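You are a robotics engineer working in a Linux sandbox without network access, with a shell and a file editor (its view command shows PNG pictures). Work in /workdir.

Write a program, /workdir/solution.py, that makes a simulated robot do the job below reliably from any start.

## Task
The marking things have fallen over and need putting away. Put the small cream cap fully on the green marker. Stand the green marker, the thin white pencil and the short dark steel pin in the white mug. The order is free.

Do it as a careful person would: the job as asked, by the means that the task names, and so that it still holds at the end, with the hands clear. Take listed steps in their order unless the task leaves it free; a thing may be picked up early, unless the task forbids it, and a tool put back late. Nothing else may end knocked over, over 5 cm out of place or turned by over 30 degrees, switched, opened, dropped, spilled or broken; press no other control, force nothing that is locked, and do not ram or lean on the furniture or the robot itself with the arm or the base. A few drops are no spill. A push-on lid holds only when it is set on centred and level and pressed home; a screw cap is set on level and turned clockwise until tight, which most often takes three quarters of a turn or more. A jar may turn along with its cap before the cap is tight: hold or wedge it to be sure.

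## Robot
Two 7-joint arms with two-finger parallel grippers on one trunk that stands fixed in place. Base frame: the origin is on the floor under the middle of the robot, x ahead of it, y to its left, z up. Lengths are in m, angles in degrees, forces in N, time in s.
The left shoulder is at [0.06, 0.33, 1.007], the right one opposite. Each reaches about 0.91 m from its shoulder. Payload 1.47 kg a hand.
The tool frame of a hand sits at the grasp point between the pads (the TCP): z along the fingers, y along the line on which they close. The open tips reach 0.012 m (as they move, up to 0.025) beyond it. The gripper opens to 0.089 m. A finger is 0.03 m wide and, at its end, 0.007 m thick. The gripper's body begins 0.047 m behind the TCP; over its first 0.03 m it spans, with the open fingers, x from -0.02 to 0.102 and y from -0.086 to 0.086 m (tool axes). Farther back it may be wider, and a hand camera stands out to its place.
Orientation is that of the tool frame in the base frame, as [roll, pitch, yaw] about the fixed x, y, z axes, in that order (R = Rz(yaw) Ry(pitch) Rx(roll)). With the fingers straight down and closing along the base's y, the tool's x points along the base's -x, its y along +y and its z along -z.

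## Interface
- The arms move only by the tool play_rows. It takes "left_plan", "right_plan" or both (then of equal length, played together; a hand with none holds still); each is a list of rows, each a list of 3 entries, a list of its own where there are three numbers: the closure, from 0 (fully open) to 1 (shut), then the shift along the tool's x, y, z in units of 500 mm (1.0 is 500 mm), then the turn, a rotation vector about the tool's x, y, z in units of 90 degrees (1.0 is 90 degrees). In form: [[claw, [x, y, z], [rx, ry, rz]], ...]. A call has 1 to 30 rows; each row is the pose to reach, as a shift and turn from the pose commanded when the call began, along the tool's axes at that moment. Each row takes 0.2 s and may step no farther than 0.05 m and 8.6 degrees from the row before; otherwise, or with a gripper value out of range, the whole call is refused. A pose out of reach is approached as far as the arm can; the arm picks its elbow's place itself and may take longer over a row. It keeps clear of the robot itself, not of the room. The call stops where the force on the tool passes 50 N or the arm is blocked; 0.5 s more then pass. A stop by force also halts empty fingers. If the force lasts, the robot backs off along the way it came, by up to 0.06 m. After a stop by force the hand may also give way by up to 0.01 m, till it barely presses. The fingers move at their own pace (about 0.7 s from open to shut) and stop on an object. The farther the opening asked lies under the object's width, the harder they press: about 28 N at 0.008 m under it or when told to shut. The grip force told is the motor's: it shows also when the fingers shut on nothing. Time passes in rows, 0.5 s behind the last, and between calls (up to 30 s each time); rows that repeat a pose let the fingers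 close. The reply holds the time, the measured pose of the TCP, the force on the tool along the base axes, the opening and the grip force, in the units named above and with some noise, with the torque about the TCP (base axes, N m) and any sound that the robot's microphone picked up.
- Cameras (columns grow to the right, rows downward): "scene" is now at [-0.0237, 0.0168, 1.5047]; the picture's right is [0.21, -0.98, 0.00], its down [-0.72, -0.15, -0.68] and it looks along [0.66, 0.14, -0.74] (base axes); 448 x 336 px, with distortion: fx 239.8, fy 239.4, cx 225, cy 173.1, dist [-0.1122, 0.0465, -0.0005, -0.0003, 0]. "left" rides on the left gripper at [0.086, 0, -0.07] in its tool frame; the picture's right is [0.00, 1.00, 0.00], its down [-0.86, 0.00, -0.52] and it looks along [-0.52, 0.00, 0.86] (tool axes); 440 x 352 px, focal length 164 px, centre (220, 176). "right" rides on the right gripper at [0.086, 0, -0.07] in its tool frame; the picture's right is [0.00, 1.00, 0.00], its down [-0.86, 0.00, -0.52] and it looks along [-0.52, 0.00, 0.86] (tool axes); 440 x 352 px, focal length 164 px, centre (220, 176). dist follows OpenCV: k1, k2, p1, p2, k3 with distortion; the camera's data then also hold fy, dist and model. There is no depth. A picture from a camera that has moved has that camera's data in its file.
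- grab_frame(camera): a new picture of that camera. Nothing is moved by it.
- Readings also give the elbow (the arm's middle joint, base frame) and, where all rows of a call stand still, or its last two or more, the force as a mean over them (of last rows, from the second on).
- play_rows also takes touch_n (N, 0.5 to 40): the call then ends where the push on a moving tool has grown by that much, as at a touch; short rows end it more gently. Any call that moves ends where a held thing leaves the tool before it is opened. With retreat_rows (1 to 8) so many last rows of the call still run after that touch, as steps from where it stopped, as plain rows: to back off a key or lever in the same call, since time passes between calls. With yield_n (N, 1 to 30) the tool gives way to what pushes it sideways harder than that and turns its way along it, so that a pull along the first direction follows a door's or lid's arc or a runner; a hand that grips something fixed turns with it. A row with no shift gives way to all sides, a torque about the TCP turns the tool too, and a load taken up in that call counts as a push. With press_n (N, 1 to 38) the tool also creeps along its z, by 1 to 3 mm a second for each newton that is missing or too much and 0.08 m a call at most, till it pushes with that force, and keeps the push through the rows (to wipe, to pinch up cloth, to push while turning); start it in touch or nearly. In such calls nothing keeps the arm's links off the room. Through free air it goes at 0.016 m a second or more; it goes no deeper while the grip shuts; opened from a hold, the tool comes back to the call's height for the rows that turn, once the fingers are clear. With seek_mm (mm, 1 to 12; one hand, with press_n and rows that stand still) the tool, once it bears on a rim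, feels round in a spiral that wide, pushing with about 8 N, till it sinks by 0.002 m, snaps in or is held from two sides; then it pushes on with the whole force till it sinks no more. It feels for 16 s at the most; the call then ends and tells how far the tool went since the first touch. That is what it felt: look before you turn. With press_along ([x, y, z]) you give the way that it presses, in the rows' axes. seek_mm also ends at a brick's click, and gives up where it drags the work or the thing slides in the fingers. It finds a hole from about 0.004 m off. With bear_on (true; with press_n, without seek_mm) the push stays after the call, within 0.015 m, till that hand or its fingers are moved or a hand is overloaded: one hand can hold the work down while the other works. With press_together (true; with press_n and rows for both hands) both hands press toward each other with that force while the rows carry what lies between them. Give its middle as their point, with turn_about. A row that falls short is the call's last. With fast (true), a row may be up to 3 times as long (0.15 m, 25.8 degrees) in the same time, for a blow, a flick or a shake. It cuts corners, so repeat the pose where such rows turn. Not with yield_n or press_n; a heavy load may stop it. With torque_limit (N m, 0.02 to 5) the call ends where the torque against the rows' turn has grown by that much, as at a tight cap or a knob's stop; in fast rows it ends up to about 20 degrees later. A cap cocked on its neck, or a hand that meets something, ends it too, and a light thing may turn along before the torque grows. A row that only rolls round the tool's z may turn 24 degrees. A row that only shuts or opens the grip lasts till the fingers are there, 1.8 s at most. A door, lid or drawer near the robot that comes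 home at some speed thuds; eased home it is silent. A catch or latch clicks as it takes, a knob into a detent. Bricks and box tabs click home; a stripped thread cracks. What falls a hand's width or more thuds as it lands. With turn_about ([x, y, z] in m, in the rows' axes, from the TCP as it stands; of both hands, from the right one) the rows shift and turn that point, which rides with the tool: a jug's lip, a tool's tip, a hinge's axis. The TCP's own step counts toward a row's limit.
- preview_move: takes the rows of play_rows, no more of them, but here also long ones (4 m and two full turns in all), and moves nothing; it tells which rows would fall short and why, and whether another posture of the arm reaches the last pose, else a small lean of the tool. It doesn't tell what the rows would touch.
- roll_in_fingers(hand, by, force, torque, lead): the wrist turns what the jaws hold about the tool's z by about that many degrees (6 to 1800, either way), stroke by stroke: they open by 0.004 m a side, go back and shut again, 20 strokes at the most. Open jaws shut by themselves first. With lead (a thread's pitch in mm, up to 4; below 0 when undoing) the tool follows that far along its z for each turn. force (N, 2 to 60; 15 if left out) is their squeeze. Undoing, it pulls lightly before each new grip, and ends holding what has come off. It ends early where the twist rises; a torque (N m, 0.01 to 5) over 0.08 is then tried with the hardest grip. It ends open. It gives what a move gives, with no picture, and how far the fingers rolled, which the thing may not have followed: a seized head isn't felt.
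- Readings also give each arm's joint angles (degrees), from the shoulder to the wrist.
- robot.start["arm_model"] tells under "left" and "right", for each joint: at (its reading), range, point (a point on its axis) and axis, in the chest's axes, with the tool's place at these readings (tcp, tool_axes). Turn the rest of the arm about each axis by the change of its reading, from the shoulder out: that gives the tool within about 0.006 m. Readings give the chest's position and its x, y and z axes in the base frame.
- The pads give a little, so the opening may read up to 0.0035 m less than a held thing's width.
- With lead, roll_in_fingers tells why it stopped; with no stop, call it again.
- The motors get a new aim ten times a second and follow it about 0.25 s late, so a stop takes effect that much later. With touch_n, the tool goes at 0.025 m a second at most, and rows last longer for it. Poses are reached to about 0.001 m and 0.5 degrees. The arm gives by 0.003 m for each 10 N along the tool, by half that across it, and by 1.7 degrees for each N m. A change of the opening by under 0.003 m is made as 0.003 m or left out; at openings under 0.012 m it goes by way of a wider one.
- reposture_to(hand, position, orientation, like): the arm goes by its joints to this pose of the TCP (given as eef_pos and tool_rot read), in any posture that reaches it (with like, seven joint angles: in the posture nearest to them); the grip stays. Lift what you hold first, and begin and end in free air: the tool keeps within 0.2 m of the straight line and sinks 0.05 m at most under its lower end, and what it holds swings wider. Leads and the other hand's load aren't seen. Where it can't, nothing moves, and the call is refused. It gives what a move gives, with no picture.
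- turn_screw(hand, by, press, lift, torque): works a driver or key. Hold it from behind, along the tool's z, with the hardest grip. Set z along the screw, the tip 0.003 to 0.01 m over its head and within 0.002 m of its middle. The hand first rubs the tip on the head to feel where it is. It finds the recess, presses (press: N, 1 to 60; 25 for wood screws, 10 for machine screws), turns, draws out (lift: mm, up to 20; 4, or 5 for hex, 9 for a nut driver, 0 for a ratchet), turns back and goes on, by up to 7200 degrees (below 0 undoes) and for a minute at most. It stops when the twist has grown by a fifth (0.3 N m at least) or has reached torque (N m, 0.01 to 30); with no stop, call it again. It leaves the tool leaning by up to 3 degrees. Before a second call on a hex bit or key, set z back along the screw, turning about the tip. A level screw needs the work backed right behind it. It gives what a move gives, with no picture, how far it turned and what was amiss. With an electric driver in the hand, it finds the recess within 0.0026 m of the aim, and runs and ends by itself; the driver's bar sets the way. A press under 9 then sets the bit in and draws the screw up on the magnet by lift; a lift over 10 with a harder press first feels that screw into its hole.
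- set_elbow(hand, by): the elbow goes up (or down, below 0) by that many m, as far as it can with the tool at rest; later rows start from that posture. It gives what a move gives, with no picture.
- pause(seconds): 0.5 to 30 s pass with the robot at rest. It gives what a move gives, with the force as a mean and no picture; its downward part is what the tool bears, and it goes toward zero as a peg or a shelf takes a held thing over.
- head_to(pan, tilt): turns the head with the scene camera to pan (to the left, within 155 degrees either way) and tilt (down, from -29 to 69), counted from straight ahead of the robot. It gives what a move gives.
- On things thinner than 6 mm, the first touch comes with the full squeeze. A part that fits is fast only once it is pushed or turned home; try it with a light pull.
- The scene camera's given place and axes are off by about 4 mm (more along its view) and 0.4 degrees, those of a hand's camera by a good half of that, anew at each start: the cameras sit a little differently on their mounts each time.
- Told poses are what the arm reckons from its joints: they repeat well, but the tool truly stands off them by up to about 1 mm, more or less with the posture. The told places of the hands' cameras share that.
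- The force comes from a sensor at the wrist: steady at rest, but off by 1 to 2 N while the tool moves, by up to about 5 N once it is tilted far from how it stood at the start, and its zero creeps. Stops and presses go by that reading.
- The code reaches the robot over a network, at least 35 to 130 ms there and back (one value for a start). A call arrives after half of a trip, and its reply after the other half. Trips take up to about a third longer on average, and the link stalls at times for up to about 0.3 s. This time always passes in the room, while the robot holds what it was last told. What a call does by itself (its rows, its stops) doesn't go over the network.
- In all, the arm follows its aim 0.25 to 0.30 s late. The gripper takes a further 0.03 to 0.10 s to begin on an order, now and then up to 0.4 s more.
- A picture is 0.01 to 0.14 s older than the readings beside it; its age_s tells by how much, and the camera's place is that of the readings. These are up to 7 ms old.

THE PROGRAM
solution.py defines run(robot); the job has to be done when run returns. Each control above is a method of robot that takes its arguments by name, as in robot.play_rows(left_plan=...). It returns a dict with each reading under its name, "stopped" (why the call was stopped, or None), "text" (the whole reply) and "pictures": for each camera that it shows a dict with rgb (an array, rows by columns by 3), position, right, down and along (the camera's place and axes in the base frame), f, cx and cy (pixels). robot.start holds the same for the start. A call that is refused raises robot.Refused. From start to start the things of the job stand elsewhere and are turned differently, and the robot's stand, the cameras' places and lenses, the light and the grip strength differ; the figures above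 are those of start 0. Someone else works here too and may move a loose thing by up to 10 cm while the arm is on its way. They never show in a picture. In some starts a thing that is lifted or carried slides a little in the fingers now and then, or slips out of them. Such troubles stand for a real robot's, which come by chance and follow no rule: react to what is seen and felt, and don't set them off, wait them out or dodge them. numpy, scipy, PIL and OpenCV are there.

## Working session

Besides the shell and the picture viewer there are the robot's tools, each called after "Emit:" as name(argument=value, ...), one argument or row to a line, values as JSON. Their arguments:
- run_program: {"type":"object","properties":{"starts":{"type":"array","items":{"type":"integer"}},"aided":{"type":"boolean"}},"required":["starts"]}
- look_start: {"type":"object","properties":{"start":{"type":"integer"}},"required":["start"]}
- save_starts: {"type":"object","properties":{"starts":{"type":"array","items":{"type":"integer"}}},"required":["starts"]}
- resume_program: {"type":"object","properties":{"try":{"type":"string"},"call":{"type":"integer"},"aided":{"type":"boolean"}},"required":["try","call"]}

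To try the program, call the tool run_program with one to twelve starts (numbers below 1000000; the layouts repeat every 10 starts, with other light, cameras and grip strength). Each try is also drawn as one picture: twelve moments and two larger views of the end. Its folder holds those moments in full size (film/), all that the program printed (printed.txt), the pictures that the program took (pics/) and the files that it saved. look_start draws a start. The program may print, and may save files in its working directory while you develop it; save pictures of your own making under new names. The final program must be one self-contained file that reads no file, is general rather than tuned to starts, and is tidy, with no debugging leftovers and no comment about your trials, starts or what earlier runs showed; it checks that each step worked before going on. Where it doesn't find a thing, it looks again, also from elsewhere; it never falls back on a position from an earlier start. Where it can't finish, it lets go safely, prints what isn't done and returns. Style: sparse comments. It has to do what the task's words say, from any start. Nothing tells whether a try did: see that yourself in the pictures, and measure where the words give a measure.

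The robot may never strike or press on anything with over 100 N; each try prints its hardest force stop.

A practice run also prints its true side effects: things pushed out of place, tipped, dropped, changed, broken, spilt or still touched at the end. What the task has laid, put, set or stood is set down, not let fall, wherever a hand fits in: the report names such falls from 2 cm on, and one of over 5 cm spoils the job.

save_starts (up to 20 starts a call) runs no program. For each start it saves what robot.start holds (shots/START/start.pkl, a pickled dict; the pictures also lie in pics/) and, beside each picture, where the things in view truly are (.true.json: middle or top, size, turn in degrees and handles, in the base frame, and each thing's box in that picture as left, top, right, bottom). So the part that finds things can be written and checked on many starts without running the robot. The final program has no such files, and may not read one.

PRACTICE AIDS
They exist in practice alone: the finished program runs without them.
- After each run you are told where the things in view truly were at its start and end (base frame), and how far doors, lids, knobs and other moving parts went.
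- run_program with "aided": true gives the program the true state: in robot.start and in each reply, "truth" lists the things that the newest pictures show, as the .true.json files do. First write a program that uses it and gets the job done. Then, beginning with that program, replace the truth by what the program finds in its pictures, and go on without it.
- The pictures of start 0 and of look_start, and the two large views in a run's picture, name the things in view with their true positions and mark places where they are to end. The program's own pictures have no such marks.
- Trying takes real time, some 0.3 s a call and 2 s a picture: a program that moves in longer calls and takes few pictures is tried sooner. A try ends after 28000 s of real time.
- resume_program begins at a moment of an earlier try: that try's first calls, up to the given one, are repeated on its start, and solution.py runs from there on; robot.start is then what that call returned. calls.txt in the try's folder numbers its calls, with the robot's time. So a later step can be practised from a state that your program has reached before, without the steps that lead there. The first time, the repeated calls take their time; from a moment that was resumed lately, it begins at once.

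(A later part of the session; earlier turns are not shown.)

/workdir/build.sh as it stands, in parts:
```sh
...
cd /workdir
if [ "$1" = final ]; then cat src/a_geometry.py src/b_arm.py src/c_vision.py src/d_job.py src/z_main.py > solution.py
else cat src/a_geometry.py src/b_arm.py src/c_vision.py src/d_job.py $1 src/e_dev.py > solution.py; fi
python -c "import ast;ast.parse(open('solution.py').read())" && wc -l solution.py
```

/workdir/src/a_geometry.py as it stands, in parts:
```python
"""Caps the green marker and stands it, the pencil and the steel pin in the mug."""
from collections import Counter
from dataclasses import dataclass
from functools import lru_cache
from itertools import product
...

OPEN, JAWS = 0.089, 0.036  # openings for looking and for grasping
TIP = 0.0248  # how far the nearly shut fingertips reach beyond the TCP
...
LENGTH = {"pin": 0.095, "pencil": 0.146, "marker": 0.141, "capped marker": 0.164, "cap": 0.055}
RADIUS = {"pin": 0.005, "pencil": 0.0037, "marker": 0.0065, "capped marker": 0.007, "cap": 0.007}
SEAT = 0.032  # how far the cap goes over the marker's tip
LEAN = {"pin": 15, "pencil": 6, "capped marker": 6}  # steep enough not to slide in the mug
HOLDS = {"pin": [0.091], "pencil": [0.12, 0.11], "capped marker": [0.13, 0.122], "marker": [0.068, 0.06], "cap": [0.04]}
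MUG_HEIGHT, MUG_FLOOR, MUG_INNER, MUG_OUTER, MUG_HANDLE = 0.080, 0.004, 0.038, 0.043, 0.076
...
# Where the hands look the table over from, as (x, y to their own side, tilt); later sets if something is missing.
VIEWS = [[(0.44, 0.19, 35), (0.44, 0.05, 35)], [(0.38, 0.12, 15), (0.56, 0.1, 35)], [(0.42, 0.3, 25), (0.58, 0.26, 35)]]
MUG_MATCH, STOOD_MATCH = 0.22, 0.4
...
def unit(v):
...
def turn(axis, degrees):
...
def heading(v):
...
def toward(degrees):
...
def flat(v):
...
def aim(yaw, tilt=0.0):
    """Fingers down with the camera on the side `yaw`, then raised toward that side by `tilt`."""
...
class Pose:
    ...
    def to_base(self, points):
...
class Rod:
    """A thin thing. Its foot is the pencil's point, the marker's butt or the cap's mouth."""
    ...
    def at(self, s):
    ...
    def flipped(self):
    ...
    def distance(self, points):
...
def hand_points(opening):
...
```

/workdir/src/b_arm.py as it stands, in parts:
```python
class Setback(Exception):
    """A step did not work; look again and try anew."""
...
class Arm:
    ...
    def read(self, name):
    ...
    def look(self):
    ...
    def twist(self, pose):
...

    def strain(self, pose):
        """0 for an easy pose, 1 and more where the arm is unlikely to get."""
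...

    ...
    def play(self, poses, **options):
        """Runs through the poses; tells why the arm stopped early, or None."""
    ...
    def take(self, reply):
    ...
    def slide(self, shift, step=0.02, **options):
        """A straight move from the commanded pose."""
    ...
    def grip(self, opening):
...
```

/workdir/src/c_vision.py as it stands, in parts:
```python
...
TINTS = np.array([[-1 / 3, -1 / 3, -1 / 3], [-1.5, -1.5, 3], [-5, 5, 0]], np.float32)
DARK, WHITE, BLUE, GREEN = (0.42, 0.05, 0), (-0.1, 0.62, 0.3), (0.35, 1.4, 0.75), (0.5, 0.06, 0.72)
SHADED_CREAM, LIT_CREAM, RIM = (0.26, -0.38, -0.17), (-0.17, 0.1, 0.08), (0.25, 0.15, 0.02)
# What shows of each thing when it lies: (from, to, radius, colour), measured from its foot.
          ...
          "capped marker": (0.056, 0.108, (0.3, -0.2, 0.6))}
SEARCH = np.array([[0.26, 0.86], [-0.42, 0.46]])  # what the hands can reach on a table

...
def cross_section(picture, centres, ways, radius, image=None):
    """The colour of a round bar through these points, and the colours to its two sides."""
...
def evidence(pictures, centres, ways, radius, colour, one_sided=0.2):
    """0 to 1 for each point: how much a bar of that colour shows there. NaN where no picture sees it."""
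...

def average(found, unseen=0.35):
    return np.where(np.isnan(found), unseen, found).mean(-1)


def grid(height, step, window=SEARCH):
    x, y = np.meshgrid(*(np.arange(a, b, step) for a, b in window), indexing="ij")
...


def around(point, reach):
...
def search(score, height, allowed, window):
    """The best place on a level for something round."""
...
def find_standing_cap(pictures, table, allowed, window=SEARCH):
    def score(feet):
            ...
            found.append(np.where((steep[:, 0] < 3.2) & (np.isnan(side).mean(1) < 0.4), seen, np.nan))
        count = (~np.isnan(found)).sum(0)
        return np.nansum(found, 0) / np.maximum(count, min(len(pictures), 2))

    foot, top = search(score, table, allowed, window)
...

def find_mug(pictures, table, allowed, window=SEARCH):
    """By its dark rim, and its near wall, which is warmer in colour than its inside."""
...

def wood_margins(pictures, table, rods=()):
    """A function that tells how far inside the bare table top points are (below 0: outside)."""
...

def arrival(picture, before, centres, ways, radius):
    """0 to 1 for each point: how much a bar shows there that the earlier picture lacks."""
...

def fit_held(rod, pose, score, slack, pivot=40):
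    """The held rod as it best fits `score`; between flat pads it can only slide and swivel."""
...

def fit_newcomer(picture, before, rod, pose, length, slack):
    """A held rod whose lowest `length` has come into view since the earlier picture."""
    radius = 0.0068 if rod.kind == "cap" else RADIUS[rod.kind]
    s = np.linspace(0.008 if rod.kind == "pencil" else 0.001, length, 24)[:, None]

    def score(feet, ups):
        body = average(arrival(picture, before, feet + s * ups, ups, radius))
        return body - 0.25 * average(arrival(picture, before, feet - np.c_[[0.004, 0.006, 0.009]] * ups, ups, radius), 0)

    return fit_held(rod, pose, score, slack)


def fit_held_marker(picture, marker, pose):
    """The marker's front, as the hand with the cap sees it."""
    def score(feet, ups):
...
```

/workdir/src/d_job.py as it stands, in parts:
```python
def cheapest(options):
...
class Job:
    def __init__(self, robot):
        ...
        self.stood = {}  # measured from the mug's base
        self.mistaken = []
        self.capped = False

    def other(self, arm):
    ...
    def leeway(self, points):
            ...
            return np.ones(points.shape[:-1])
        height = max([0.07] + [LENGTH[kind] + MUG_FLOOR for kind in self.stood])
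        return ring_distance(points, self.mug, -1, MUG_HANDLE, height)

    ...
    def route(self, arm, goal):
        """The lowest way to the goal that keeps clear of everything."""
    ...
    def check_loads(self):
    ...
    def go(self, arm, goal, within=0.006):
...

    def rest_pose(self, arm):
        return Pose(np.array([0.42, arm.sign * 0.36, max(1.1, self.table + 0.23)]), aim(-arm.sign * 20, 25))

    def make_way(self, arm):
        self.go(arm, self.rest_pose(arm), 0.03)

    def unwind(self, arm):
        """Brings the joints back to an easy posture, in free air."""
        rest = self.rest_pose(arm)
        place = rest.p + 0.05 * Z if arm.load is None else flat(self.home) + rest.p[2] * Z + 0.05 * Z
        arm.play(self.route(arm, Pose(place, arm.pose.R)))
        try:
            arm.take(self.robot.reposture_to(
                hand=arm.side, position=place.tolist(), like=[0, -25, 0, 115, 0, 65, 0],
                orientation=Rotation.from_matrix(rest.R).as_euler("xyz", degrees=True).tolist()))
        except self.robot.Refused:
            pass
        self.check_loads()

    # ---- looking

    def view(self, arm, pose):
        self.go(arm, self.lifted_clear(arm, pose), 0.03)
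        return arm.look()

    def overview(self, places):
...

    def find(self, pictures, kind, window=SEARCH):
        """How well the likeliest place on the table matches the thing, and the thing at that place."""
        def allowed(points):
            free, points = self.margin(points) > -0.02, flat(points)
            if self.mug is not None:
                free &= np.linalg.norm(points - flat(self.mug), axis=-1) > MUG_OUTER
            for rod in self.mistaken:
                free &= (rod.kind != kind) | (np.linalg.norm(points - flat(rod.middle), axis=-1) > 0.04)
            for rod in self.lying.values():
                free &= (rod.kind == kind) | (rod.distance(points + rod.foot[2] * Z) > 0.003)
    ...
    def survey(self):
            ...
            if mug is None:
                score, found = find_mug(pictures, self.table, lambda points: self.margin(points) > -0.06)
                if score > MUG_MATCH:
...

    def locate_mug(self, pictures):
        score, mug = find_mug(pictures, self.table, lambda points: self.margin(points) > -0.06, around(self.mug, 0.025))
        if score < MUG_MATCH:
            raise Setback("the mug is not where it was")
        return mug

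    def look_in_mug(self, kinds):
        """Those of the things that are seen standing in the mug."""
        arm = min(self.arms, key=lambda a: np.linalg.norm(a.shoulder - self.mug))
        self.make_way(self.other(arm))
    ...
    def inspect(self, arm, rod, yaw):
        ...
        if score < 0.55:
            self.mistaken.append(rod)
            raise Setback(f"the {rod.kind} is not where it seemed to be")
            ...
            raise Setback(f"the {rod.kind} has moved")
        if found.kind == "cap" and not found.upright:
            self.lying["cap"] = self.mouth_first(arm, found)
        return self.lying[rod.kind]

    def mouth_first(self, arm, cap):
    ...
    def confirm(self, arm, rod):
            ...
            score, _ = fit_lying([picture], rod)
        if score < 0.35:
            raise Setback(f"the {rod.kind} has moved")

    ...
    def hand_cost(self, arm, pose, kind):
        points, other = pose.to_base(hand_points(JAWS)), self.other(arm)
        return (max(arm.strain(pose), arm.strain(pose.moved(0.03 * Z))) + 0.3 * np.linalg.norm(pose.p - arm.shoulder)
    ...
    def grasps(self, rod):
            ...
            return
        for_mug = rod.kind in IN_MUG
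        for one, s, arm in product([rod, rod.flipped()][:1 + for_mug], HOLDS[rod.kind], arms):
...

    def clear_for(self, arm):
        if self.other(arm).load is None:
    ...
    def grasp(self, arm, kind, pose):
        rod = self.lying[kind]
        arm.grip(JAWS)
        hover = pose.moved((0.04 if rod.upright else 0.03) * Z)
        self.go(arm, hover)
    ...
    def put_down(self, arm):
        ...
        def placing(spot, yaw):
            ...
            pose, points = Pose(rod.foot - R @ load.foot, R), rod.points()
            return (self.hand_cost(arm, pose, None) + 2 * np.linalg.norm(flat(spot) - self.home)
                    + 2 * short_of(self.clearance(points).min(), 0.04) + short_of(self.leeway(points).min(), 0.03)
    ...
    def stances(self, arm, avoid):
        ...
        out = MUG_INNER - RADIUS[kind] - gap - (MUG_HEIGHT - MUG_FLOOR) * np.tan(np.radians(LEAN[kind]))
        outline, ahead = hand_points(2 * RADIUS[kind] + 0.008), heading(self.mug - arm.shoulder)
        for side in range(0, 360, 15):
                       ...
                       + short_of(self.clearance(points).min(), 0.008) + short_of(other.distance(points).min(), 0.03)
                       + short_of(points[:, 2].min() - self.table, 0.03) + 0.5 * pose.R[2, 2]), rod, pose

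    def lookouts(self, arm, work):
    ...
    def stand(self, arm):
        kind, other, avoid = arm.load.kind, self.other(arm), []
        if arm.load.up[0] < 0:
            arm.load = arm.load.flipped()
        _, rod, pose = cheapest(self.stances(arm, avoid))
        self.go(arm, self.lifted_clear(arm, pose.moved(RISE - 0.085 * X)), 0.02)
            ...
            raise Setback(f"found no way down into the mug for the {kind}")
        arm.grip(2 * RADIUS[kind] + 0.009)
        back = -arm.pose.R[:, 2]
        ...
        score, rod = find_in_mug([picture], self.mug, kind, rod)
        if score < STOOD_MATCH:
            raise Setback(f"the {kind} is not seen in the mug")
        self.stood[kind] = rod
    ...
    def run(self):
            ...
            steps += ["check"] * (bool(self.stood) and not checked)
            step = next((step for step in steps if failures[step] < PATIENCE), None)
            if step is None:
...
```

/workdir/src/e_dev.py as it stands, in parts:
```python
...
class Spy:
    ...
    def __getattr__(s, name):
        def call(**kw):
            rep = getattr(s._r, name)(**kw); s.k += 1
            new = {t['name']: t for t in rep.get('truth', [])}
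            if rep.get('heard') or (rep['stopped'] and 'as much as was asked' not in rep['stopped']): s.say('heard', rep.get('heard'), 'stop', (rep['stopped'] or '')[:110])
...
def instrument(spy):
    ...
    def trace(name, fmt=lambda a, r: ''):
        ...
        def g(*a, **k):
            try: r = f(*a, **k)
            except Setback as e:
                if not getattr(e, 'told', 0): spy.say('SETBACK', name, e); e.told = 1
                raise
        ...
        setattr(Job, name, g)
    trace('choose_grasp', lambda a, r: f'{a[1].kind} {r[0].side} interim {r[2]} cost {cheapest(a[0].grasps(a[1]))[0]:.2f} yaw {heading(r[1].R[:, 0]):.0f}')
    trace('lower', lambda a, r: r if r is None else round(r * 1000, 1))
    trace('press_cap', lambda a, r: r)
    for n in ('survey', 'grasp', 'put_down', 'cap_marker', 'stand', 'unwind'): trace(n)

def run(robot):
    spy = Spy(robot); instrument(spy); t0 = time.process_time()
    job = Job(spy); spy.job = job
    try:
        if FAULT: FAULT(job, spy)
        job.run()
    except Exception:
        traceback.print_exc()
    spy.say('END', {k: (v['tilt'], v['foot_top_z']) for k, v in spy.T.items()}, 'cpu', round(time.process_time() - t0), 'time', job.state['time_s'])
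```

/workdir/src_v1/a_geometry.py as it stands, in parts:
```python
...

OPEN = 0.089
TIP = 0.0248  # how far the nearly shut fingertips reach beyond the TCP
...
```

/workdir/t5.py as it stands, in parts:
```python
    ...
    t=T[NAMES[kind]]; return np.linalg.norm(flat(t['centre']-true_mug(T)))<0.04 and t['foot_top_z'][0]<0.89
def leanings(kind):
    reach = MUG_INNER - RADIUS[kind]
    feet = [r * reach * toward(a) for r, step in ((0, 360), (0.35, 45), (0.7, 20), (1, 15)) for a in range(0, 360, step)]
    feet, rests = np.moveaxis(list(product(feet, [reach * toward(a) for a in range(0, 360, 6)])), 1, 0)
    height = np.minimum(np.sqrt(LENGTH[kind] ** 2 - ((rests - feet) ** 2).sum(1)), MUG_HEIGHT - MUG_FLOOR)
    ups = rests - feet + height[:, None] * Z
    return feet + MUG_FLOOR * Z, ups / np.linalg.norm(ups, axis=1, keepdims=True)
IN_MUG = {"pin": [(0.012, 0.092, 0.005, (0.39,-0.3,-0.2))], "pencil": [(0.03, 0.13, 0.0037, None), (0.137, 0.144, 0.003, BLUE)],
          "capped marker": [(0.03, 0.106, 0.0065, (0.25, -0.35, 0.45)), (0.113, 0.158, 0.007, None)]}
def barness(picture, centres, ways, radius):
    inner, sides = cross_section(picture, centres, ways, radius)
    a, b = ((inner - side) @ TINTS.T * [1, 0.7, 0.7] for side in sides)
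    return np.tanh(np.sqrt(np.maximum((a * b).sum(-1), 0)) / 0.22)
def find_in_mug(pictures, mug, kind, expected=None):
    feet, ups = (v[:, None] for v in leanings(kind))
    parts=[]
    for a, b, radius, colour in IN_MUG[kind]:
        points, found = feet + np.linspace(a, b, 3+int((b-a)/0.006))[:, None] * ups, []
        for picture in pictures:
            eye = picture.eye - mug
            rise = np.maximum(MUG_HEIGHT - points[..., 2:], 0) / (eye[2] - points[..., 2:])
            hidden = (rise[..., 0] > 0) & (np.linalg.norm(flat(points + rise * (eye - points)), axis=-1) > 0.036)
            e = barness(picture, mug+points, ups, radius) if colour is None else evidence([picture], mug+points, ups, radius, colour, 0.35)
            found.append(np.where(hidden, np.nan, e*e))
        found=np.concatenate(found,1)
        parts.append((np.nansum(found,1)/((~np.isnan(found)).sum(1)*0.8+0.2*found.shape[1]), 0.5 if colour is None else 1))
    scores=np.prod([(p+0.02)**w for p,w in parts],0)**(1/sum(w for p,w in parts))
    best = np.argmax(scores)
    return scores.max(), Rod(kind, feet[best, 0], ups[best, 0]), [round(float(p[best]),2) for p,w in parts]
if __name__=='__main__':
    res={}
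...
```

```bash
cd /workdir && python - <<'EOF'
def edit(p, pairs):
    s=open(p).read()
    for a,b in pairs:
        if isinstance(a,tuple):
            i=s.index(a[0]); j=s.index(a[1],i) if a[1] else len(s); s=s[:i]+b+s[j:]
        else:
            assert s.count(a)==1,(a,s.count(a)); s=s.replace(a,b)
    open(p,'w').write(s)
open('ed.py','w').write('''def edit(p, pairs):
    s=open(p).read()
    for a,b in pairs:
        if isinstance(a,tuple):
            i=s.index(a[0]); j=s.index(a[1],i) if a[1] else len(s); s=s[:i]+b+s[j:]
        else:
            assert s.count(a)==1,(a,s.count(a)); s=s.replace(a,b)
    open(p,'w').write(s)
''')
edit('src/a_geometry.py',[
("OPEN, JAWS = 0.089, 0.036  # openings for looking and for grasping","OPEN = 0.089"),
("SEAT = 0.032","JAWS = {kind: 2 * radius + (0.02 if kind == \"cap\" else 0.014) for kind, radius in RADIUS.items()}\nSEAT = 0.032"),
(("VIEWS = [[","PATIENCE"),'''VIEWS = [[(0.44, 0.19, 35), (0.44, 0.05, 35), (0.5, 0.11, 50)], [(0.38, 0.12, 15), (0.56, 0.06, 40)],
         [(0.42, 0.3, 25), (0.56, 0.26, 45)]]
MUG_MATCH, STOOD_MATCH = 0.34, 0.25
'''),
])
edit('src/c_vision.py',[
("SHADED_CREAM, LIT_CREAM, RIM = (0.26, -0.38, -0.17), (-0.17, 0.1, 0.08), (0.25, 0.15, 0.02)","SHADED_CREAM, LIT_CREAM = (0.26, -0.38, -0.17), (-0.17, 0.1, 0.08)"),
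(('IN_MUG = {','SEARCH = '),'''# The same against the grey inside of the mug; None for a part that may show in any colour.
IN_MUG = {"pin": [(0.012, 0.092, 0.005, (0.39, -0.3, -0.2))],
          "pencil": [(0.03, 0.13, 0.0037, None), (0.137, 0.144, 0.003, BLUE)],
          "capped marker": [(0.03, 0.106, 0.0065, (0.25, -0.35, 0.45)), (0.113, 0.158, 0.007, None)]}
'''),
("def average(found",'''def standing_out(picture, centres, ways, radius, image=None):
    """0 to 1 for each point: how much a bar of any colour shows there."""
    inner, sides = cross_section(picture, centres, ways, radius, image)
    a, b = ((inner - side) @ TINTS.T * [1, 0.7, 0.7] for side in sides)
    return np.tanh(np.sqrt(np.maximum((a * b).sum(-1), 0)) / 0.22)


def average(found'''),
(("def arrival(","def fit_held("),""),
(("def fit_newcomer(","def fit_held_marker"),'''def fit_newcomer(picture, before, rod, pose, length, slack):
    """A held rod whose lowest `length` has come into view since the earlier picture."""
    radius, change = 0.0068 if rod.kind == "cap" else RADIUS[rod.kind], picture.clear - before.clear
    s = np.linspace(0.008 if rod.kind == "pencil" else 0.001, length, 24)[:, None]

    def score(feet, ups):
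        body, beyond = (standing_out(picture, feet + along * ups, ups, radius, change)
                        for along in (s, -np.c_[[0.004, 0.006, 0.009]]))
        return average(body) - 0.25 * average(beyond, 0)

    return fit_held(rod, pose, score, slack)


'''),
(("def find_mug(","def wood_margins"),'''def rim_line(picture, centres):
    """Up to 1 for points all round each mug's rim: how clearly a dark line runs along it there."""
    ring = np.array([toward(a) for a in range(0, 360, 10)])
    points, ways = centres[:, None] + 0.079 * Z + 0.0425 * ring, np.cross(Z, ring)
    sight = points - picture.eye
    step = 1.6 * np.linalg.norm(sight, axis=-1, keepdims=True) / picture.f
    across = np.cross(ways, sight)
    across *= step / np.linalg.norm(across, axis=-1, keepdims=True)

    def light(shift):
        return picture.read(points + shift).mean(-1)

    line, found = light(0), 0
    for side in (across, -across):
        rise, drift = light(side) - line, light((side + step * ways) / 2) - light((side - step * ways) / 2)
        found += rise / np.sqrt(rise ** 2 + 4 * drift ** 2 + 0.05 ** 2) / 2
    return found


def find_mug(pictures, table, allowed, window=SEARCH):
    """By its dark rim, and its near wall, which is warmer in colour than its inside."""
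    def score(centres):
        rim, found = centres[:, None] + 0.079 * Z, []
        for picture in pictures:
            near = flat(picture.eye - centres)
            near /= np.linalg.norm(near, axis=1, keepdims=True)
            near = np.stack([near @ turn(Z, a) for a in range(-50, 51, 25)], 1)
            warm = (picture.read(rim + 0.028 * near) - picture.read(rim + 0.041 * near - 0.03 * Z)) @ TINTS[1]
            line = rim_line(picture, centres)
            seen = average(line, 0.2) * (0.5 + 0.5 * average(np.clip(warm / 0.3, 0, 1), 0.5))
            found.append(np.where(np.isnan(line).mean(1) < 0.3, seen, np.nan))
        return agreed(found)

    centre, top = search(score, table, allowed, window)
    return top, centre


'''),
('''        count = (~np.isnan(found)).sum(0)
        return np.nansum(found, 0) / np.maximum(count, min(len(pictures), 2))
''','''        return agreed(found)
'''),
("def grid(height",'''def agreed(scores):
    """The mean over the views that see a place; of several views, one alone counts half."""
    return np.nansum(scores, 0) / np.maximum((~np.isnan(scores)).sum(0), min(len(scores), 2))


def grid(height'''),
(("def find_in_mug(",None),'''def leanings(kind):
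    """Feet and directions for all the ways that the thing can lean in the mug, from the mug's base."""
    reach = MUG_INNER - RADIUS[kind]
    feet = [r * reach * toward(a) for r, step in ((0, 360), (0.35, 45), (0.7, 15), (1, 15)) for a in range(0, 360, step)]
    feet, rests = np.moveaxis(list(product(feet, [reach * toward(a) for a in range(0, 360, 6)])), 1, 0)
    height = np.minimum(np.sqrt(LENGTH[kind] ** 2 - ((rests - feet) ** 2).sum(1)), MUG_HEIGHT - MUG_FLOOR)
    ups = rests - feet + height[:, None] * Z
    return (feet + MUG_FLOOR * Z)[:, None], (ups / np.linalg.norm(ups, axis=1, keepdims=True))[:, None]


def find_in_mug(pictures, mug, kind, expected=None):
    feet, ups = leanings(kind)
    parts, weights = [], []
    for a, b, radius, colour in IN_MUG[kind]:
        points, found = feet + np.linspace(a, b, 3 + int((b - a) / 0.006))[:, None] * ups, []
        for picture in pictures:
            eye = picture.eye - mug
            rise = np.maximum(MUG_HEIGHT - points[..., 2:], 0) / (eye[2] - points[..., 2:])
            hidden = (rise[..., 0] > 0) & (np.linalg.norm(flat(points + rise * (eye - points)), axis=-1) > 0.036)
            seen = (standing_out(picture, mug + points, ups, radius) if colour is None else
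                    evidence([picture], mug + points, ups, radius, colour, 0.35))
            found.append(np.where(hidden, np.nan, seen ** 2))
        found = np.hstack(found)
        parts.append(np.nansum(found, 1) / (0.8 * (~np.isnan(found)).sum(1) + 0.2 * found.shape[1]))
        weights.append(1 if colour else 0.5)
    scores = np.exp(np.average(np.log(np.add(parts, 0.02)), 0, weights))
    off = 0 if expected is None else expected.distance(feet + np.c_[[0, LENGTH[kind]]] * ups).sum(1)
    best = np.argmax(scores - 2 * off)
    return scores.max(), Rod(kind, feet[best, 0], ups[best, 0])
'''),
])
edit('src/b_arm.py',[
('''    def strain(self''','''    def wound_up(self):
        """Whether shoulder or wrist have flipped over, toward the ends of their ranges."""
        joints = self.read("joint angles")
        return max(abs(joints[0]), abs(joints[2]), abs(joints[4])) > 100 or joints[5] < 0

    def strain(self'''),
])
edit('src/d_job.py',[
('''        height = max([0.07] + [LENGTH[kind] + MUG_FLOOR for kind in self.stood])
''','''        height = max([0.07] + [LENGTH[kind] + MUG_FLOOR for kind in self.stood if kind != "pin"])
'''),
(("    def rest_pose","    # ---- looking"),'''    def make_way(self, arm):
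        rest = Pose(np.array([0.42, arm.sign * 0.36, self.table + 0.23]), aim(-arm.sign * 20, 25))
        self.go(arm, rest, 0.03)
        if arm.load is None and arm.wound_up():
            self.unwind(arm)
            self.go(arm, rest, 0.03)

    def unwind(self, arm):
        """Brings the joints back to an easy posture, in free air."""
        side = arm.sign * (0.33 if arm.load is None else 0.1)
        arm.play(self.route(arm, Pose(np.array([0.44, side, self.table + 0.27]), arm.pose.R)))
        for ahead, height, tilt in ((0.48, 0.36, 45), (0.56, 0.42, 70), (0.5, 0.5, 60)):
            orientation = Rotation.from_matrix(aim(0, tilt)).as_euler("xyz", degrees=True)
            try:
                arm.take(self.robot.reposture_to(hand=arm.side, position=[ahead, side, float(self.table + height)],
                                                 orientation=orientation.tolist(), like=[0, -30, 0, 120, 0, 45, 0]))
                break
            except self.robot.Refused:
                continue
        self.check_loads()

'''),
('''            for rod in self.mistaken:
                free &= (rod.kind != kind) | (np.linalg.norm(points - flat(rod.middle), axis=-1) > 0.04)
''',''),
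('''            free, points = self.margin(points) > -0.02, flat(points)
''','''            free, points = self.plausible(kind, points), flat(points)
'''),
('''    def find(self, pictures''','''    def plausible(self, kind, points):
        free = self.margin(points) > (-0.06 if kind == "mug" else -0.02)
        for place in self.mistaken[kind]:
            free &= np.linalg.norm(flat(points - place), axis=-1) > 0.04
        return free

    def find(self, pictures'''),
("        self.mistaken = []\n        self.capped","        self.mistaken = defaultdict(list)\n        self.capped"),
("            self.mistaken = []\n","            self.mistaken.clear()\n"),
("self.mistaken.append(rod)","self.mistaken[rod.kind].append(rod.middle)"),
("find_mug(pictures, self.table, lambda points: self.margin(points) > -0.06)",'find_mug(pictures, self.table, partial(self.plausible, "mug"))'),
(("    def locate_mug","    def look_in_mug"),'''    def locate_mug(self, pictures):
        score, mug = find_mug(pictures, self.table, lambda points: self.margin(points) > -0.06, around(self.mug, 0.06))
        if score < MUG_MATCH:
            self.mistaken["mug"].append(self.mug)
        if score < MUG_MATCH or np.linalg.norm(mug - self.mug) > 0.02:
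            raise Setback("the mug is not where it was")
        return mug

'''),
("        if score < 0.35:\n            raise Setback(f\"the {rod.kind} has moved\")","        if score < 0.3:\n            raise Setback(f\"the {rod.kind} has moved\")"),
("pose.to_base(hand_points(JAWS)), self.other(arm)","pose.to_base(hand_points(JAWS[kind])), self.other(arm)"),
("self.hand_cost(arm, pose, None)","self.hand_cost(arm, pose, load.kind)"),
(("        for_mug = rod.kind in IN_MUG","    def clear_for"),'''        for one, s, arm in product([rod, rod.flipped()] if rod.kind == "pin" else [rod], HOLDS[rod.kind], arms):
            pose = self.grasp_from_above(one, s, one.up)
            cost = self.hand_cost(arm, pose, rod.kind) + 3 * abs(s - HOLDS[rod.kind][0])
            if rod.kind in IN_MUG and self.mug is not None:
                cost += 3 * max(0, np.linalg.norm(flat(self.mug - arm.shoulder)) - 0.7)
            yield cost + abs(arm.twist(pose)) / 1000, arm, pose

    def any_grasps(self, rod):
        free = [arm for arm in self.arms if arm.load is None]
        for share, sense, arm in product(np.linspace(0, 1, 11), (1, -1), free):
            pose = self.grasp_from_above(rod, share * LENGTH[rod.kind], sense * rod.up)
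            yield self.hand_cost(arm, pose, rod.kind) + 0.4 * abs(share - 0.5), arm, pose

    def choose_grasp(self, kind):
        """Arm, pose and the thing to take, and whether that only serves to lay it or a neighbour out better."""
        rod = self.lying[kind]
        options = [(*cheapest(self.grasps(rod)), kind, False)]
        if options[0][0] > 1:
            for near in self.lying.values():
                if not near.upright and near.distance(rod.points()).min() < 0.03:
                    cost, arm, pose = cheapest(self.any_grasps(near))
                    options.append((cost + (0.3 if near is rod else 0.5), arm, pose, near.kind, True))
        return cheapest(options)[1:]

    def pick(self, kind):
        for _ in range(4):
            arm, pose, taken, _ = self.choose_grasp(kind)
            self.clear_for(arm)
            self.inspect(arm, self.lying[taken], heading(pose.R[:, 0]))
            arm, pose, now, interim = self.choose_grasp(kind)
            if now == taken:
                self.clear_for(arm)
                self.grasp(arm, taken, pose)
                if not interim:
                    return arm
                self.put_down(arm)
        raise Setback(f"found no good grasp of the {kind}")

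'''),
('''        if found.kind == "cap" and not found.upright:
            self.lying["cap"] = self.mouth_first(arm, found)
        return self.lying[rod.kind]
''','''        if found.kind == "cap" and not found.upright:
            self.lying["cap"] = self.mouth_first(arm, found)
'''),
("        arm.grip(JAWS)\n        hover","        arm.grip(JAWS[kind])\n        hover"),
("            arm.grip(JAWS)\n","            arm.grip(JAWS[kind])\n"),
("hand_points(2 * RADIUS[kind] + 0.008), heading","hand_points(JAWS[kind]), heading"),
("+ 0.5 * pose.R[2, 2]), rod, pose","+ 0.5 * pose.R[2, 2]\n                       + 0.2 * abs(toward(side) @ pose.R[:, 1])), rod, pose"),
(("        arm.grip(2 * RADIUS[kind] + 0.009)","        if score < STOOD_MATCH:\n            raise"),'''        arm.grip(JAWS[kind])
        # Straight back first: rising fingers would catch a clip.
        back = -arm.pose.R[:, 2]
        arm.slide(0.036 * back, 0.006)
        arm.slide(0.08 * unit(back + 0.6 * Z))
        arm.grip(OPEN)
        pictures = [other.look(), arm.look()]
        self.mug = self.locate_mug(pictures)
        score, rod = find_in_mug(pictures, self.mug, kind, rod)
'''),
('''        if arm.load.up[0] < 0:
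            arm.load = arm.load.flipped()
''','''        if arm.load.up[0] < 0:  # a pin taken by its other end
            arm.load = arm.load.flipped()
'''),
])
edit('src/a_geometry.py',[("from collections import Counter","from collections import Counter, defaultdict"),("import lru_cache","import lru_cache, partial")])
edit('src/e_dev.py',[
("            rep = getattr(s._r, name)(**kw); s.k += 1\n","""            try: rep = getattr(s._r, name)(**kw); s.k += 1
            except s.Refused as e: s.say('REFUSED', name, e); raise
"""),
("""lambda a, r: f'{a[1].kind} {r[0].side} interim {r[2]} cost {cheapest(a[0].grasps(a[1]))[0]:.2f} yaw {heading(r[1].R[:, 0]):.0f}')""","""lambda a, r: f'{a[1]} {r[0].side} {r[2]} interim {r[3]} cost {cheapest(a[0].grasps(a[0].lying[a[1]]))[0]:.2f} yaw {heading(r[1].R[:, 0]):.0f}')"""),
("""            try: r = f(*a, **k)
            except Setback as e:
""","""            if name in ('stand', 'pick', 'survey', 'cap_marker', 'put_down'): checkpoint(a[0], spy, name)
            try: r = f(*a, **k)
            except Setback as e:
                if 'get there' in str(e) and not getattr(e, 'told', 0): spy.say([x.read('joint angles') for x in a[0].arms], [x.read('eef_pos') for x in a[0].arms])
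"""),
("for n in ('survey', 'grasp',","for n in ('survey', 'pick', 'grasp',"),
("def run(robot):",'''def checkpoint(job, spy, name):
    pack = lambda r: r and (r.kind, r.foot.tolist(), r.up.tolist())
    d = dict(k=spy.k, table=float(job.table), felt=job.table_felt, capped=job.capped, mug=None if job.mug is None else job.mug.tolist(), home=None if job.home is None else job.home.tolist(),
             lying=[pack(r) for r in job.lying.values()], stood=[pack(r) for r in job.stood.values()], arms=[(a.asked, pack(a.load), np.array(a.shifts).tolist()) for a in job.arms], T=spy.T,
             margin=None if job.margin is None else np.round(job.margin(grid(0, 0.005)), 3).tolist())
    open(f'ck{spy.k:03d}_{name}.txt', 'w').write(repr(d))

def restored(spy, d):
    job = Job.__new__(Job); job.robot = spy; job.state = dict(spy.start); spy.k = d['k']; spy.T = {**d['T'], **spy.T}
    job.left, job.right = job.arms = [Arm(spy, job.state, side) for side in ("left", "right")]
    rod = lambda t: t and Rod(t[0], np.array(t[1]), np.array(t[2]))
    job.table, job.table_felt, job.capped = d['table'], d['felt'], d['capped']; job.mug, job.home = np.array(d['mug']), np.array(d['home'])
    job.lying, job.stood = ({t[0]: rod(t) for t in d[n]} for n in ('lying', 'stood')); job.mistaken = defaultdict(list)
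    for a, (asked, load, shifts) in zip(job.arms, d['arms']): a.asked, a.load, a.shifts = asked, rod(load), [np.array(x) for x in shifts]
    M = np.array(d['margin'])
    job.margin = lambda at: ndimage.map_coordinates(M, np.moveaxis(at[..., :2] - SEARCH[:, 0], -1, 0) / 0.005, order=1, cval=-1)
    return job

def run(robot):'''),
("    job = Job(spy); spy.job = job\n","    job = restored(spy, CK) if 'CK' in globals() else Job(spy); spy.job = job\n"),
("        if FAULT: FAULT(job, spy)\n        job.run()\n","        if not (FAULT and FAULT(job, spy)): job.run()\n"),
("""{k: (v['tilt'], v['foot_top_z']) for k, v in spy.T.items()}""","""{k.split()[-1]: (v['tilt'], v['foot_top_z'][0]) for k, v in spy.T.items() if 'board' not in k}"""),
])
EOF
cat > lg.sh <<'EOF'
#!/bin/bash
for r in runs/$1_start*; do echo "== $r"; grep -E "MOVED|SETBACK|END|REFUSED|thud|force|interim True" $r/log.txt | grep -v -E "MOVED steel pin.*tilt (1[0-9]|16[0-9]) (1[0-9]|2[0-2]|16[0-9]|15[89]) stand" | sed 's/mechanical //; s/timber //; s/; the commanded.*//' | cut -c1-150 | awk '!seen[substr($0,index($0,"]"))]++' | head -${2:-14}; grep -A12 Traceback $r/printed.txt | tail -6; done
EOF
chmod +x lg.sh; ./build.sh; sed -i 's/^    print(tag.*//' t5.py
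```

```text
1409 solution.py
```

Emit:
run_program(
  starts=[21,23,24,25,26,28],
  aided=true,
)

```text
start 21: the program ran to its end; ended at 412 s after 310 calls; force stops 0; side effects: marker/cap is still touched; picture: runs/014_start21/film.png
truly, at the start (base frame, m): timber marker middle [0.571, 0.209, 0.876], turned -90.0 degrees; water mug middle [0.734, -0.041, 0.91], turned -142.0 degrees; mechanical pencil middle [0.543, 0.089, 0.874], turned -90.0 degrees; steel pin middle [0.548, -0.01, 0.875], turned -90.0 degrees; marker cap middle [0.58, -0.081, 0.897], turned -90.0 degrees
truly, at the end (base frame, m): timber marker middle [0.453, 0.112, 1.008], turned -164.0 degrees; water mug middle [0.733, -0.044, 0.91], turned -141.0 degrees; marker cap middle [0.467, 0.049, 1.015], turned -165.0 degrees
the pin has moved; looking again
the left hand did not get there (out of reach); looking again
the left hand did not get there (out of reach); looking again
the left hand did not get there (out of reach); looking again
the left hand did not get there (out of reach); looking again
the left hand did not get there (out of reach); looking again
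the left hand did not get there (out of reach); looking again
the left hand did not get there (out of reach); looking again
the left hand did not get there (out of reach); looking again
the left hand did not get there (out of reach); looking again
the left hand did not get there (out of reach); looking again
the left hand did not get there (out of reach); looking again
the left hand did not get there (out of reach); looking again
the left hand did not get there (out of reach); looking again
the left hand did not get there (out of reach); looking again
the left hand did not get there (out of reach); looking again
the left hand did not get there (out of reach); looking again
the left hand did not get there (out of reach)
the left hand did not get there (out of reach)
the left hand did not get there (out of reach)
Not done: the capped marker is not in the mug

start 23: the program ran to its end; ended at 283 s after 167 calls; force stops 0; side effects: none; picture: runs/014_start23/film.png
truly, at the start (base frame, m): timber marker middle [0.571, 0.209, 0.876], turned -90.0 degrees; water mug middle [0.723, 0.044, 0.91], turned 83.0 degrees; mechanical pencil middle [0.543, 0.089, 0.874], turned -90.0 degrees; steel pin middle [0.548, -0.01, 0.875], turned -90.0 degrees; marker cap middle [0.58, -0.081, 0.897], turned -90.0 degrees
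truly, at the end (base frame, m): timber marker middle [0.712, -0.004, 0.945], turned -133.0 degrees; water mug middle [0.723, 0.04, 0.91], turned 82.0 degrees; mechanical pencil middle [0.744, 0.048, 0.946], turned -88.0 degrees; steel pin middle [0.742, 0.014, 0.921], turned 78.0 degrees; pale end board middle [0.733, 0.435, 0.879], turned -128.0 degrees

start 24: the program ran to its end; ended at 333 s after 192 calls; force stops 0; side effects: none; picture: runs/014_start24/film.png
truly, at the start (base frame, m): timber marker middle [0.521, 0.159, 0.876], turned -90.0 degrees; water mug middle [0.687, -0.006, 0.91], turned -157.0 degrees; mechanical pencil middle [0.493, 0.039, 0.874], turned -90.0 degrees; steel pin middle [0.497, -0.06, 0.875], turned -90.0 degrees; marker cap middle [0.53, -0.131, 0.897], turned -90.0 degrees
truly, at the end (base frame, m): timber marker middle [0.723, -0.021, 0.945], turned -105.0 degrees; water mug middle [0.687, -0.006, 0.91], turned -157.0 degrees; mechanical pencil middle [0.702, -0.013, 0.927], turned -170.0 degrees; steel pin middle [0.722, 0.011, 0.921], turned -77.0 degrees; pale end board middle [0.683, 0.385, 0.879], turned -128.0 degrees
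the pencil has moved; looking again

start 25: the program ran to its end; ended at 328 s after 196 calls; force stops 0; side effects: none; picture: runs/014_start25/film.png
truly, at the start (base frame, m): timber marker middle [0.471, 0.209, 0.876], turned -90.0 degrees; water mug middle [0.587, -0.067, 0.91], turned -50.0 degrees; mechanical pencil middle [0.443, 0.089, 0.874], turned -90.0 degrees; steel pin middle [0.447, -0.01, 0.875], turned -90.0 degrees; marker cap middle [0.48, -0.081, 0.897], turned -90.0 degrees
truly, at the end (base frame, m): timber marker middle [0.569, -0.085, 0.945], turned -134.0 degrees; water mug middle [0.587, -0.067, 0.91], turned -50.0 degrees; mechanical pencil middle [0.585, -0.067, 0.927], turned -131.0 degrees; steel pin middle [0.596, -0.044, 0.92], turned 133.0 degrees; pale end board middle [0.633, 0.435, 0.879], turned -128.0 degrees; marker cap middle [0.567, -0.093, 1.009], turned -112.0 degrees
the marker has moved; looking again

start 26: the program ran to its end; ended at 388 s after 221 calls; force stops 0; side effects: none; picture: runs/014_start26/film.png
truly, at the start (base frame, m): timber marker middle [0.521, 0.159, 0.876], turned -90.0 degrees; water mug middle [0.659, -0.048, 0.91], turned 91.0 degrees; mechanical pencil middle [0.493, 0.039, 0.874], turned -90.0 degrees; steel pin middle [0.497, -0.06, 0.875], turned -90.0 degrees; marker cap middle [0.53, -0.131, 0.897], turned -90.0 degrees
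truly, at the end (base frame, m): timber marker middle [0.66, -0.094, 0.945], turned -170.0 degrees; water mug middle [0.659, -0.048, 0.91], turned 91.0 degrees; mechanical pencil middle [0.682, -0.04, 0.947], turned -73.0 degrees; steel pin middle [0.679, -0.075, 0.921], turned -164.0 degrees; pale end board middle [0.683, 0.385, 0.879], turned -128.0 degrees; marker cap middle [0.659, -0.102, 1.01], turned -109.0 degrees
the marker has moved; looking again
the pin slipped out of the left hand; looking again

start 28: the program ran to its end; ended at 294 s after 173 calls; force stops 0; side effects: none; picture: runs/014_start28/film.png
truly, at the start (base frame, m): timber marker middle [0.521, 0.159, 0.876], turned -90.0 degrees; water mug middle [0.684, -0.114, 0.91], turned 117.0 degrees; mechanical pencil middle [0.493, 0.039, 0.874], turned -90.0 degrees; steel pin middle [0.497, -0.06, 0.875], turned -90.0 degrees; marker cap middle [0.53, -0.131, 0.897], turned -90.0 degrees
truly, at the end (base frame, m): timber marker middle [0.674, -0.108, 0.945], turned -15.0 degrees; water mug middle [0.688, -0.117, 0.91], turned 114.0 degrees; mechanical pencil middle [0.711, -0.101, 0.947], turned -55.0 degrees; steel pin middle [0.715, -0.141, 0.921], turned -103.0 degrees; pale end board middle [0.683, 0.385, 0.879], turned -128.0 degrees; marker cap middle [0.669, -0.103, 1.01], turned -27.0 degrees
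```

```bash
cd /workdir && ./lg.sh 014 16; grep -B14 -m1 "get there" runs/014_start21/log.txt | cut -c1-220; grep -h -E "fit_newcomer stand|find_in_mug" runs/014_start2[3458]/log.txt | cut -c1-100
```

```text
== runs/014_start21
[79] MOVED pencil [0.543, 0.089, 0.874] -> [0.543, 0.103, 0.874] yaw -90.0 -90.0 tilt 90 90 go grasp
[79] MOVED steel pin [0.548, -0.01, 0.875] -> [0.501, 0.078, 0.875] yaw -90.0 100.0 tilt 90 90 go grasp
[81] SETBACK grasp the pin has moved
[147] MOVED pencil [0.769, -0.014, 0.947] -> [0.771, -0.011, 0.946] yaw -86.0 -87.0 tilt 5 9 stand g
[175] MOVED water mug [0.735, -0.042, 0.91] -> [0.733, -0.044, 0.91] yaw -142.0 -141.0 tilt 0 0 lower g
[175] MOVED pencil [0.771, -0.011, 0.946] -> [0.768, -0.012, 0.946] yaw -87.0 -86.0 tilt 9 9 lower g
[179] REFUSED reposture_to it found no way there; nothing moved
[180] SETBACK stand the left hand did not get there (out of reach)
[185] SETBACK put_down the left hand did not get there (out of reach)
[253] END {'marker': (84, 0.991), 'mug': (0, 0.87), 'pencil': (9, 0.873), 'pin': (163, 0.873), 'cap': (84, 1.003)} cpu 52 time 412.1
== runs/014_start23
[167] END {'marker': (5, 0.874), 'mug': (0, 0.87), 'pencil': (8, 0.873), 'pin': (162, 0.874), 'cap': (5, 0.981)} cpu 27 time 282.9
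== runs/014_start24
[70] MOVED marker [0.524, 0.104, 0.88] -> [0.525, 0.104, 0.877] yaw -89.0 -90.0 tilt 87 89 put_down g
[109] MOVED pencil [0.493, 0.039, 0.874] -> [0.458, 0.044, 0.874] yaw -90.0 -90.0 tilt 90 90 go grasp
[110] MOVED pencil [0.458, 0.044, 0.874] -> [0.447, 0.046, 0.874] yaw -90.0 -91.0 tilt 90 90 confirm grasp
[110] SETBACK grasp the pencil has moved
[111] MOVED pencil [0.447, 0.046, 0.874] -> [0.413, 0.05, 0.874] yaw -91.0 -91.0 tilt 90 90 free_hands run
[148] MOVED pencil [0.701, -0.03, 0.947] -> [0.702, -0.013, 0.927] yaw -150.0 -170.0 tilt 6 43 stand g
[175] MOVED marker [0.721, -0.019, 0.945] -> [0.723, -0.021, 0.945] yaw -105.0 -105.0 tilt 5 8 stand g
[192] END {'marker': (8, 0.874), 'mug': (0, 0.87), 'pencil': (43, 0.871), 'pin': (18, 0.874), 'cap': (8, 0.981), 'plate': (0, 0.857)} cpu 47 time 332.
== runs/014_start25
[22] MOVED marker [0.471, 0.209, 0.876] -> [0.541, 0.193, 0.877] yaw -90.0 -90.0 tilt 90 90 go grasp
[23] SETBACK grasp the marker has moved
[105] MOVED marker [0.449, 0.155, 0.878] -> [0.449, 0.159, 0.877] yaw -88.0 -89.0 tilt 88 89 put_down g
[156] MOVED pencil [0.599, -0.078, 0.947] -> [0.585, -0.067, 0.927] yaw -126.0 -131.0 tilt 6 44 stand g
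[196] END {'marker': (7, 0.874), 'mug': (0, 0.87), 'pencil': (44, 0.872), 'pin': (159, 0.873), 'cap': (7, 0.981), 'plate': (0, 0.857)} cpu 58 time 327
== runs/014_start26
[22] MOVED marker [0.521, 0.159, 0.876] -> [0.466, 0.185, 0.877] yaw -90.0 -91.0 tilt 90 90 go grasp
[23] MOVED marker [0.466, 0.185, 0.877] -> [0.456, 0.191, 0.877] yaw -91.0 -91.0 tilt 90 90 confirm grasp
[23] SETBACK grasp the marker has moved
[24] MOVED marker [0.456, 0.191, 0.877] -> [0.435, 0.201, 0.877] yaw -91.0 -91.0 tilt 90 90 free_hands run
[112] SETBACK stand the pin slipped out of the left hand
[196] MOVED marker [0.499, 0.103, 0.877] -> [0.499, 0.1, 0.877] yaw -90.0 -89.0 tilt 90 90 grasp g
[221] END {'marker': (6, 0.874), 'mug': (0, 0.87), 'pencil': (6, 0.874), 'pin': (161, 0.873), 'cap': (6, 0.981)} cpu 65 time 388.0
== runs/014_start28
[102] MOVED water mug [0.684, -0.114, 0.91] -> [0.688, -0.117, 0.91] yaw 117.0 114.0 tilt 0 0 stand g
[173] END {'marker': (7, 0.874), 'mug': (0, 0.87), 'pencil': (7, 0.874), 'pin': (18, 0.874), 'cap': (7, 0.981)} cpu 30 time 293.9
[170] find_mug locate_mug n=1 0.59 [-1.6 -0.1] table 0.8696
[170] fit_newcomer stand capped marker 0.96 dfoot [-8.   0.  -3.7] dang 1.5
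[172] find_mug locate_mug n=1 0.59 [-1.4  0.1] table 0.8696
[172] fit_newcomer stand capped marker 0.93 dfoot [-1.4 -0.   2.5] dang 1.0
[175] MOVED water mug [0.735, -0.042, 0.91] -> [0.733, -0.044, 0.91] yaw -142.0 -141.0 tilt 0 0 lower g
[175] MOVED mechanical pencil [0.771, -0.011, 0.946] -> [0.768, -0.012, 0.946] yaw -87.0 -86.0 tilt 9 9 lower g
[175] done lower None
[177] in hand timber marker left [-54.3   5.2  14.8] model None tilt 5 exp 5 op 0.0144
[179] in hand timber marker left [-55.3   3.   17.5] model None tilt 6 exp 6 op 0.0144
[179] REFUSED reposture_to it found no way there; nothing moved
[179] REFUSED reposture_to it found no way there; nothing moved
[179] REFUSED reposture_to it found no way there; nothing moved
[179] done unwind 
[180] [[41.7, 67.5, 23.2, 31.3, 65.8, -71.2, -77.1], [48.5, 22.3, -51.0, 107.5, 90.8, 60.2, -110.0]] [[0.7046, 0.0045, 1.1189], [0.6782, -0.1483, 1.0097]]
[180] SETBACK stand the left hand did not get there (out of reach)
[92] fit_newcomer stand pin 0.96 dfoot [-6.   0.   1.4] dang 0.8
[102] find_in_mug stand pin n=2 0.74 lean 17 true 162
[121] fit_newcomer stand pencil 0.99 dfoot [-0.8 -0.   1. ] dang 0.5
[130] find_in_mug stand pencil n=2 0.69 lean 9 true 8
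[148] fit_newcomer stand capped marker 0.95 dfoot [-4.5  0.   0. ] dang 0.0
[158] find_in_mug stand capped marker n=2 0.46 lean 7 true 5
[167] find_in_mug look_in_mug pin n=3 0.49 lean 17 true 162
[167] find_in_mug look_in_mug pencil n=3 0.46 lean 9 true 8
[167] find_in_mug look_in_mug capped marker n=3 0.47 lean 7 true 5
[91] fit_newcomer stand pin 0.97 dfoot [-2.8 -0.   1.7] dang 1.2
[101] find_in_mug stand pin n=2 0.65 lean 17 true 18
[144] fit_newcomer stand pencil 0.98 dfoot [ 4.3 -0.   0.4] dang 0.2
[153] find_in_mug stand pencil n=2 0.80 lean 42 true 43
[171] fit_newcomer stand capped marker 0.98 dfoot [-1.7 -0.  -0.3] dang 0.1
[180] find_in_mug stand capped marker n=2 0.44 lean 8 true 8
[192] find_in_mug look_in_mug pin n=3 0.45 lean 17 true 18
[192] find_in_mug look_in_mug pencil n=3 0.73 lean 42 true 43
[192] find_in_mug look_in_mug capped marker n=3 0.41 lean 8 true 8
[125] fit_newcomer stand pin 0.99 dfoot [-0.3 -0.   3.9] dang 2.4
[134] find_in_mug stand pin n=2 0.71 lean 23 true 159
[151] fit_newcomer stand pencil 0.98 dfoot [ 2.6 -0.  -0.3] dang 0.1
[161] find_in_mug stand pencil n=2 0.78 lean 42 true 44
[178] fit_newcomer stand capped marker 0.91 dfoot [-4.3 -0.   0.9] dang 0.9
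[187] find_in_mug stand capped marker n=2 0.47 lean 7 true 7
[196] find_in_mug look_in_mug pin n=3 0.55 lean 16 true 159
[196] find_in_mug look_in_mug pencil n=3 0.80 lean 42 true 44
[196] find_in_mug look_in_mug capped marker n=3 0.56 lean 7 true 7
[91] fit_newcomer stand pin 1.00 dfoot [-1.1  0.  -0.1] dang 0.0
[98] fit_newcomer stand pin 0.97 dfoot [ 0.6 -0.  -1.3] dang 0.8
[107] find_in_mug stand pin n=2 0.62 lean 17 true 18
[126] fit_newcomer stand pencil 0.70 dfoot [ 0.8 -0.  -0.6] dang 0.1
[136] find_in_mug stand pencil n=2 0.36 lean 8 true 7
[154] fit_newcomer stand capped marker 0.98 dfoot [-5.6 -0.   0.9] dang 0.4
[164] find_in_mug stand capped marker n=2 0.52 lean 7 true 7
[173] find_in_mug look_in_mug pin n=3 0.59 lean 17 true 18
[173] find_in_mug look_in_mug pencil n=3 0.53 lean 8 true 7
[173] find_in_mug look_in_mug capped marker n=3 0.41 lean 7 true 7
```

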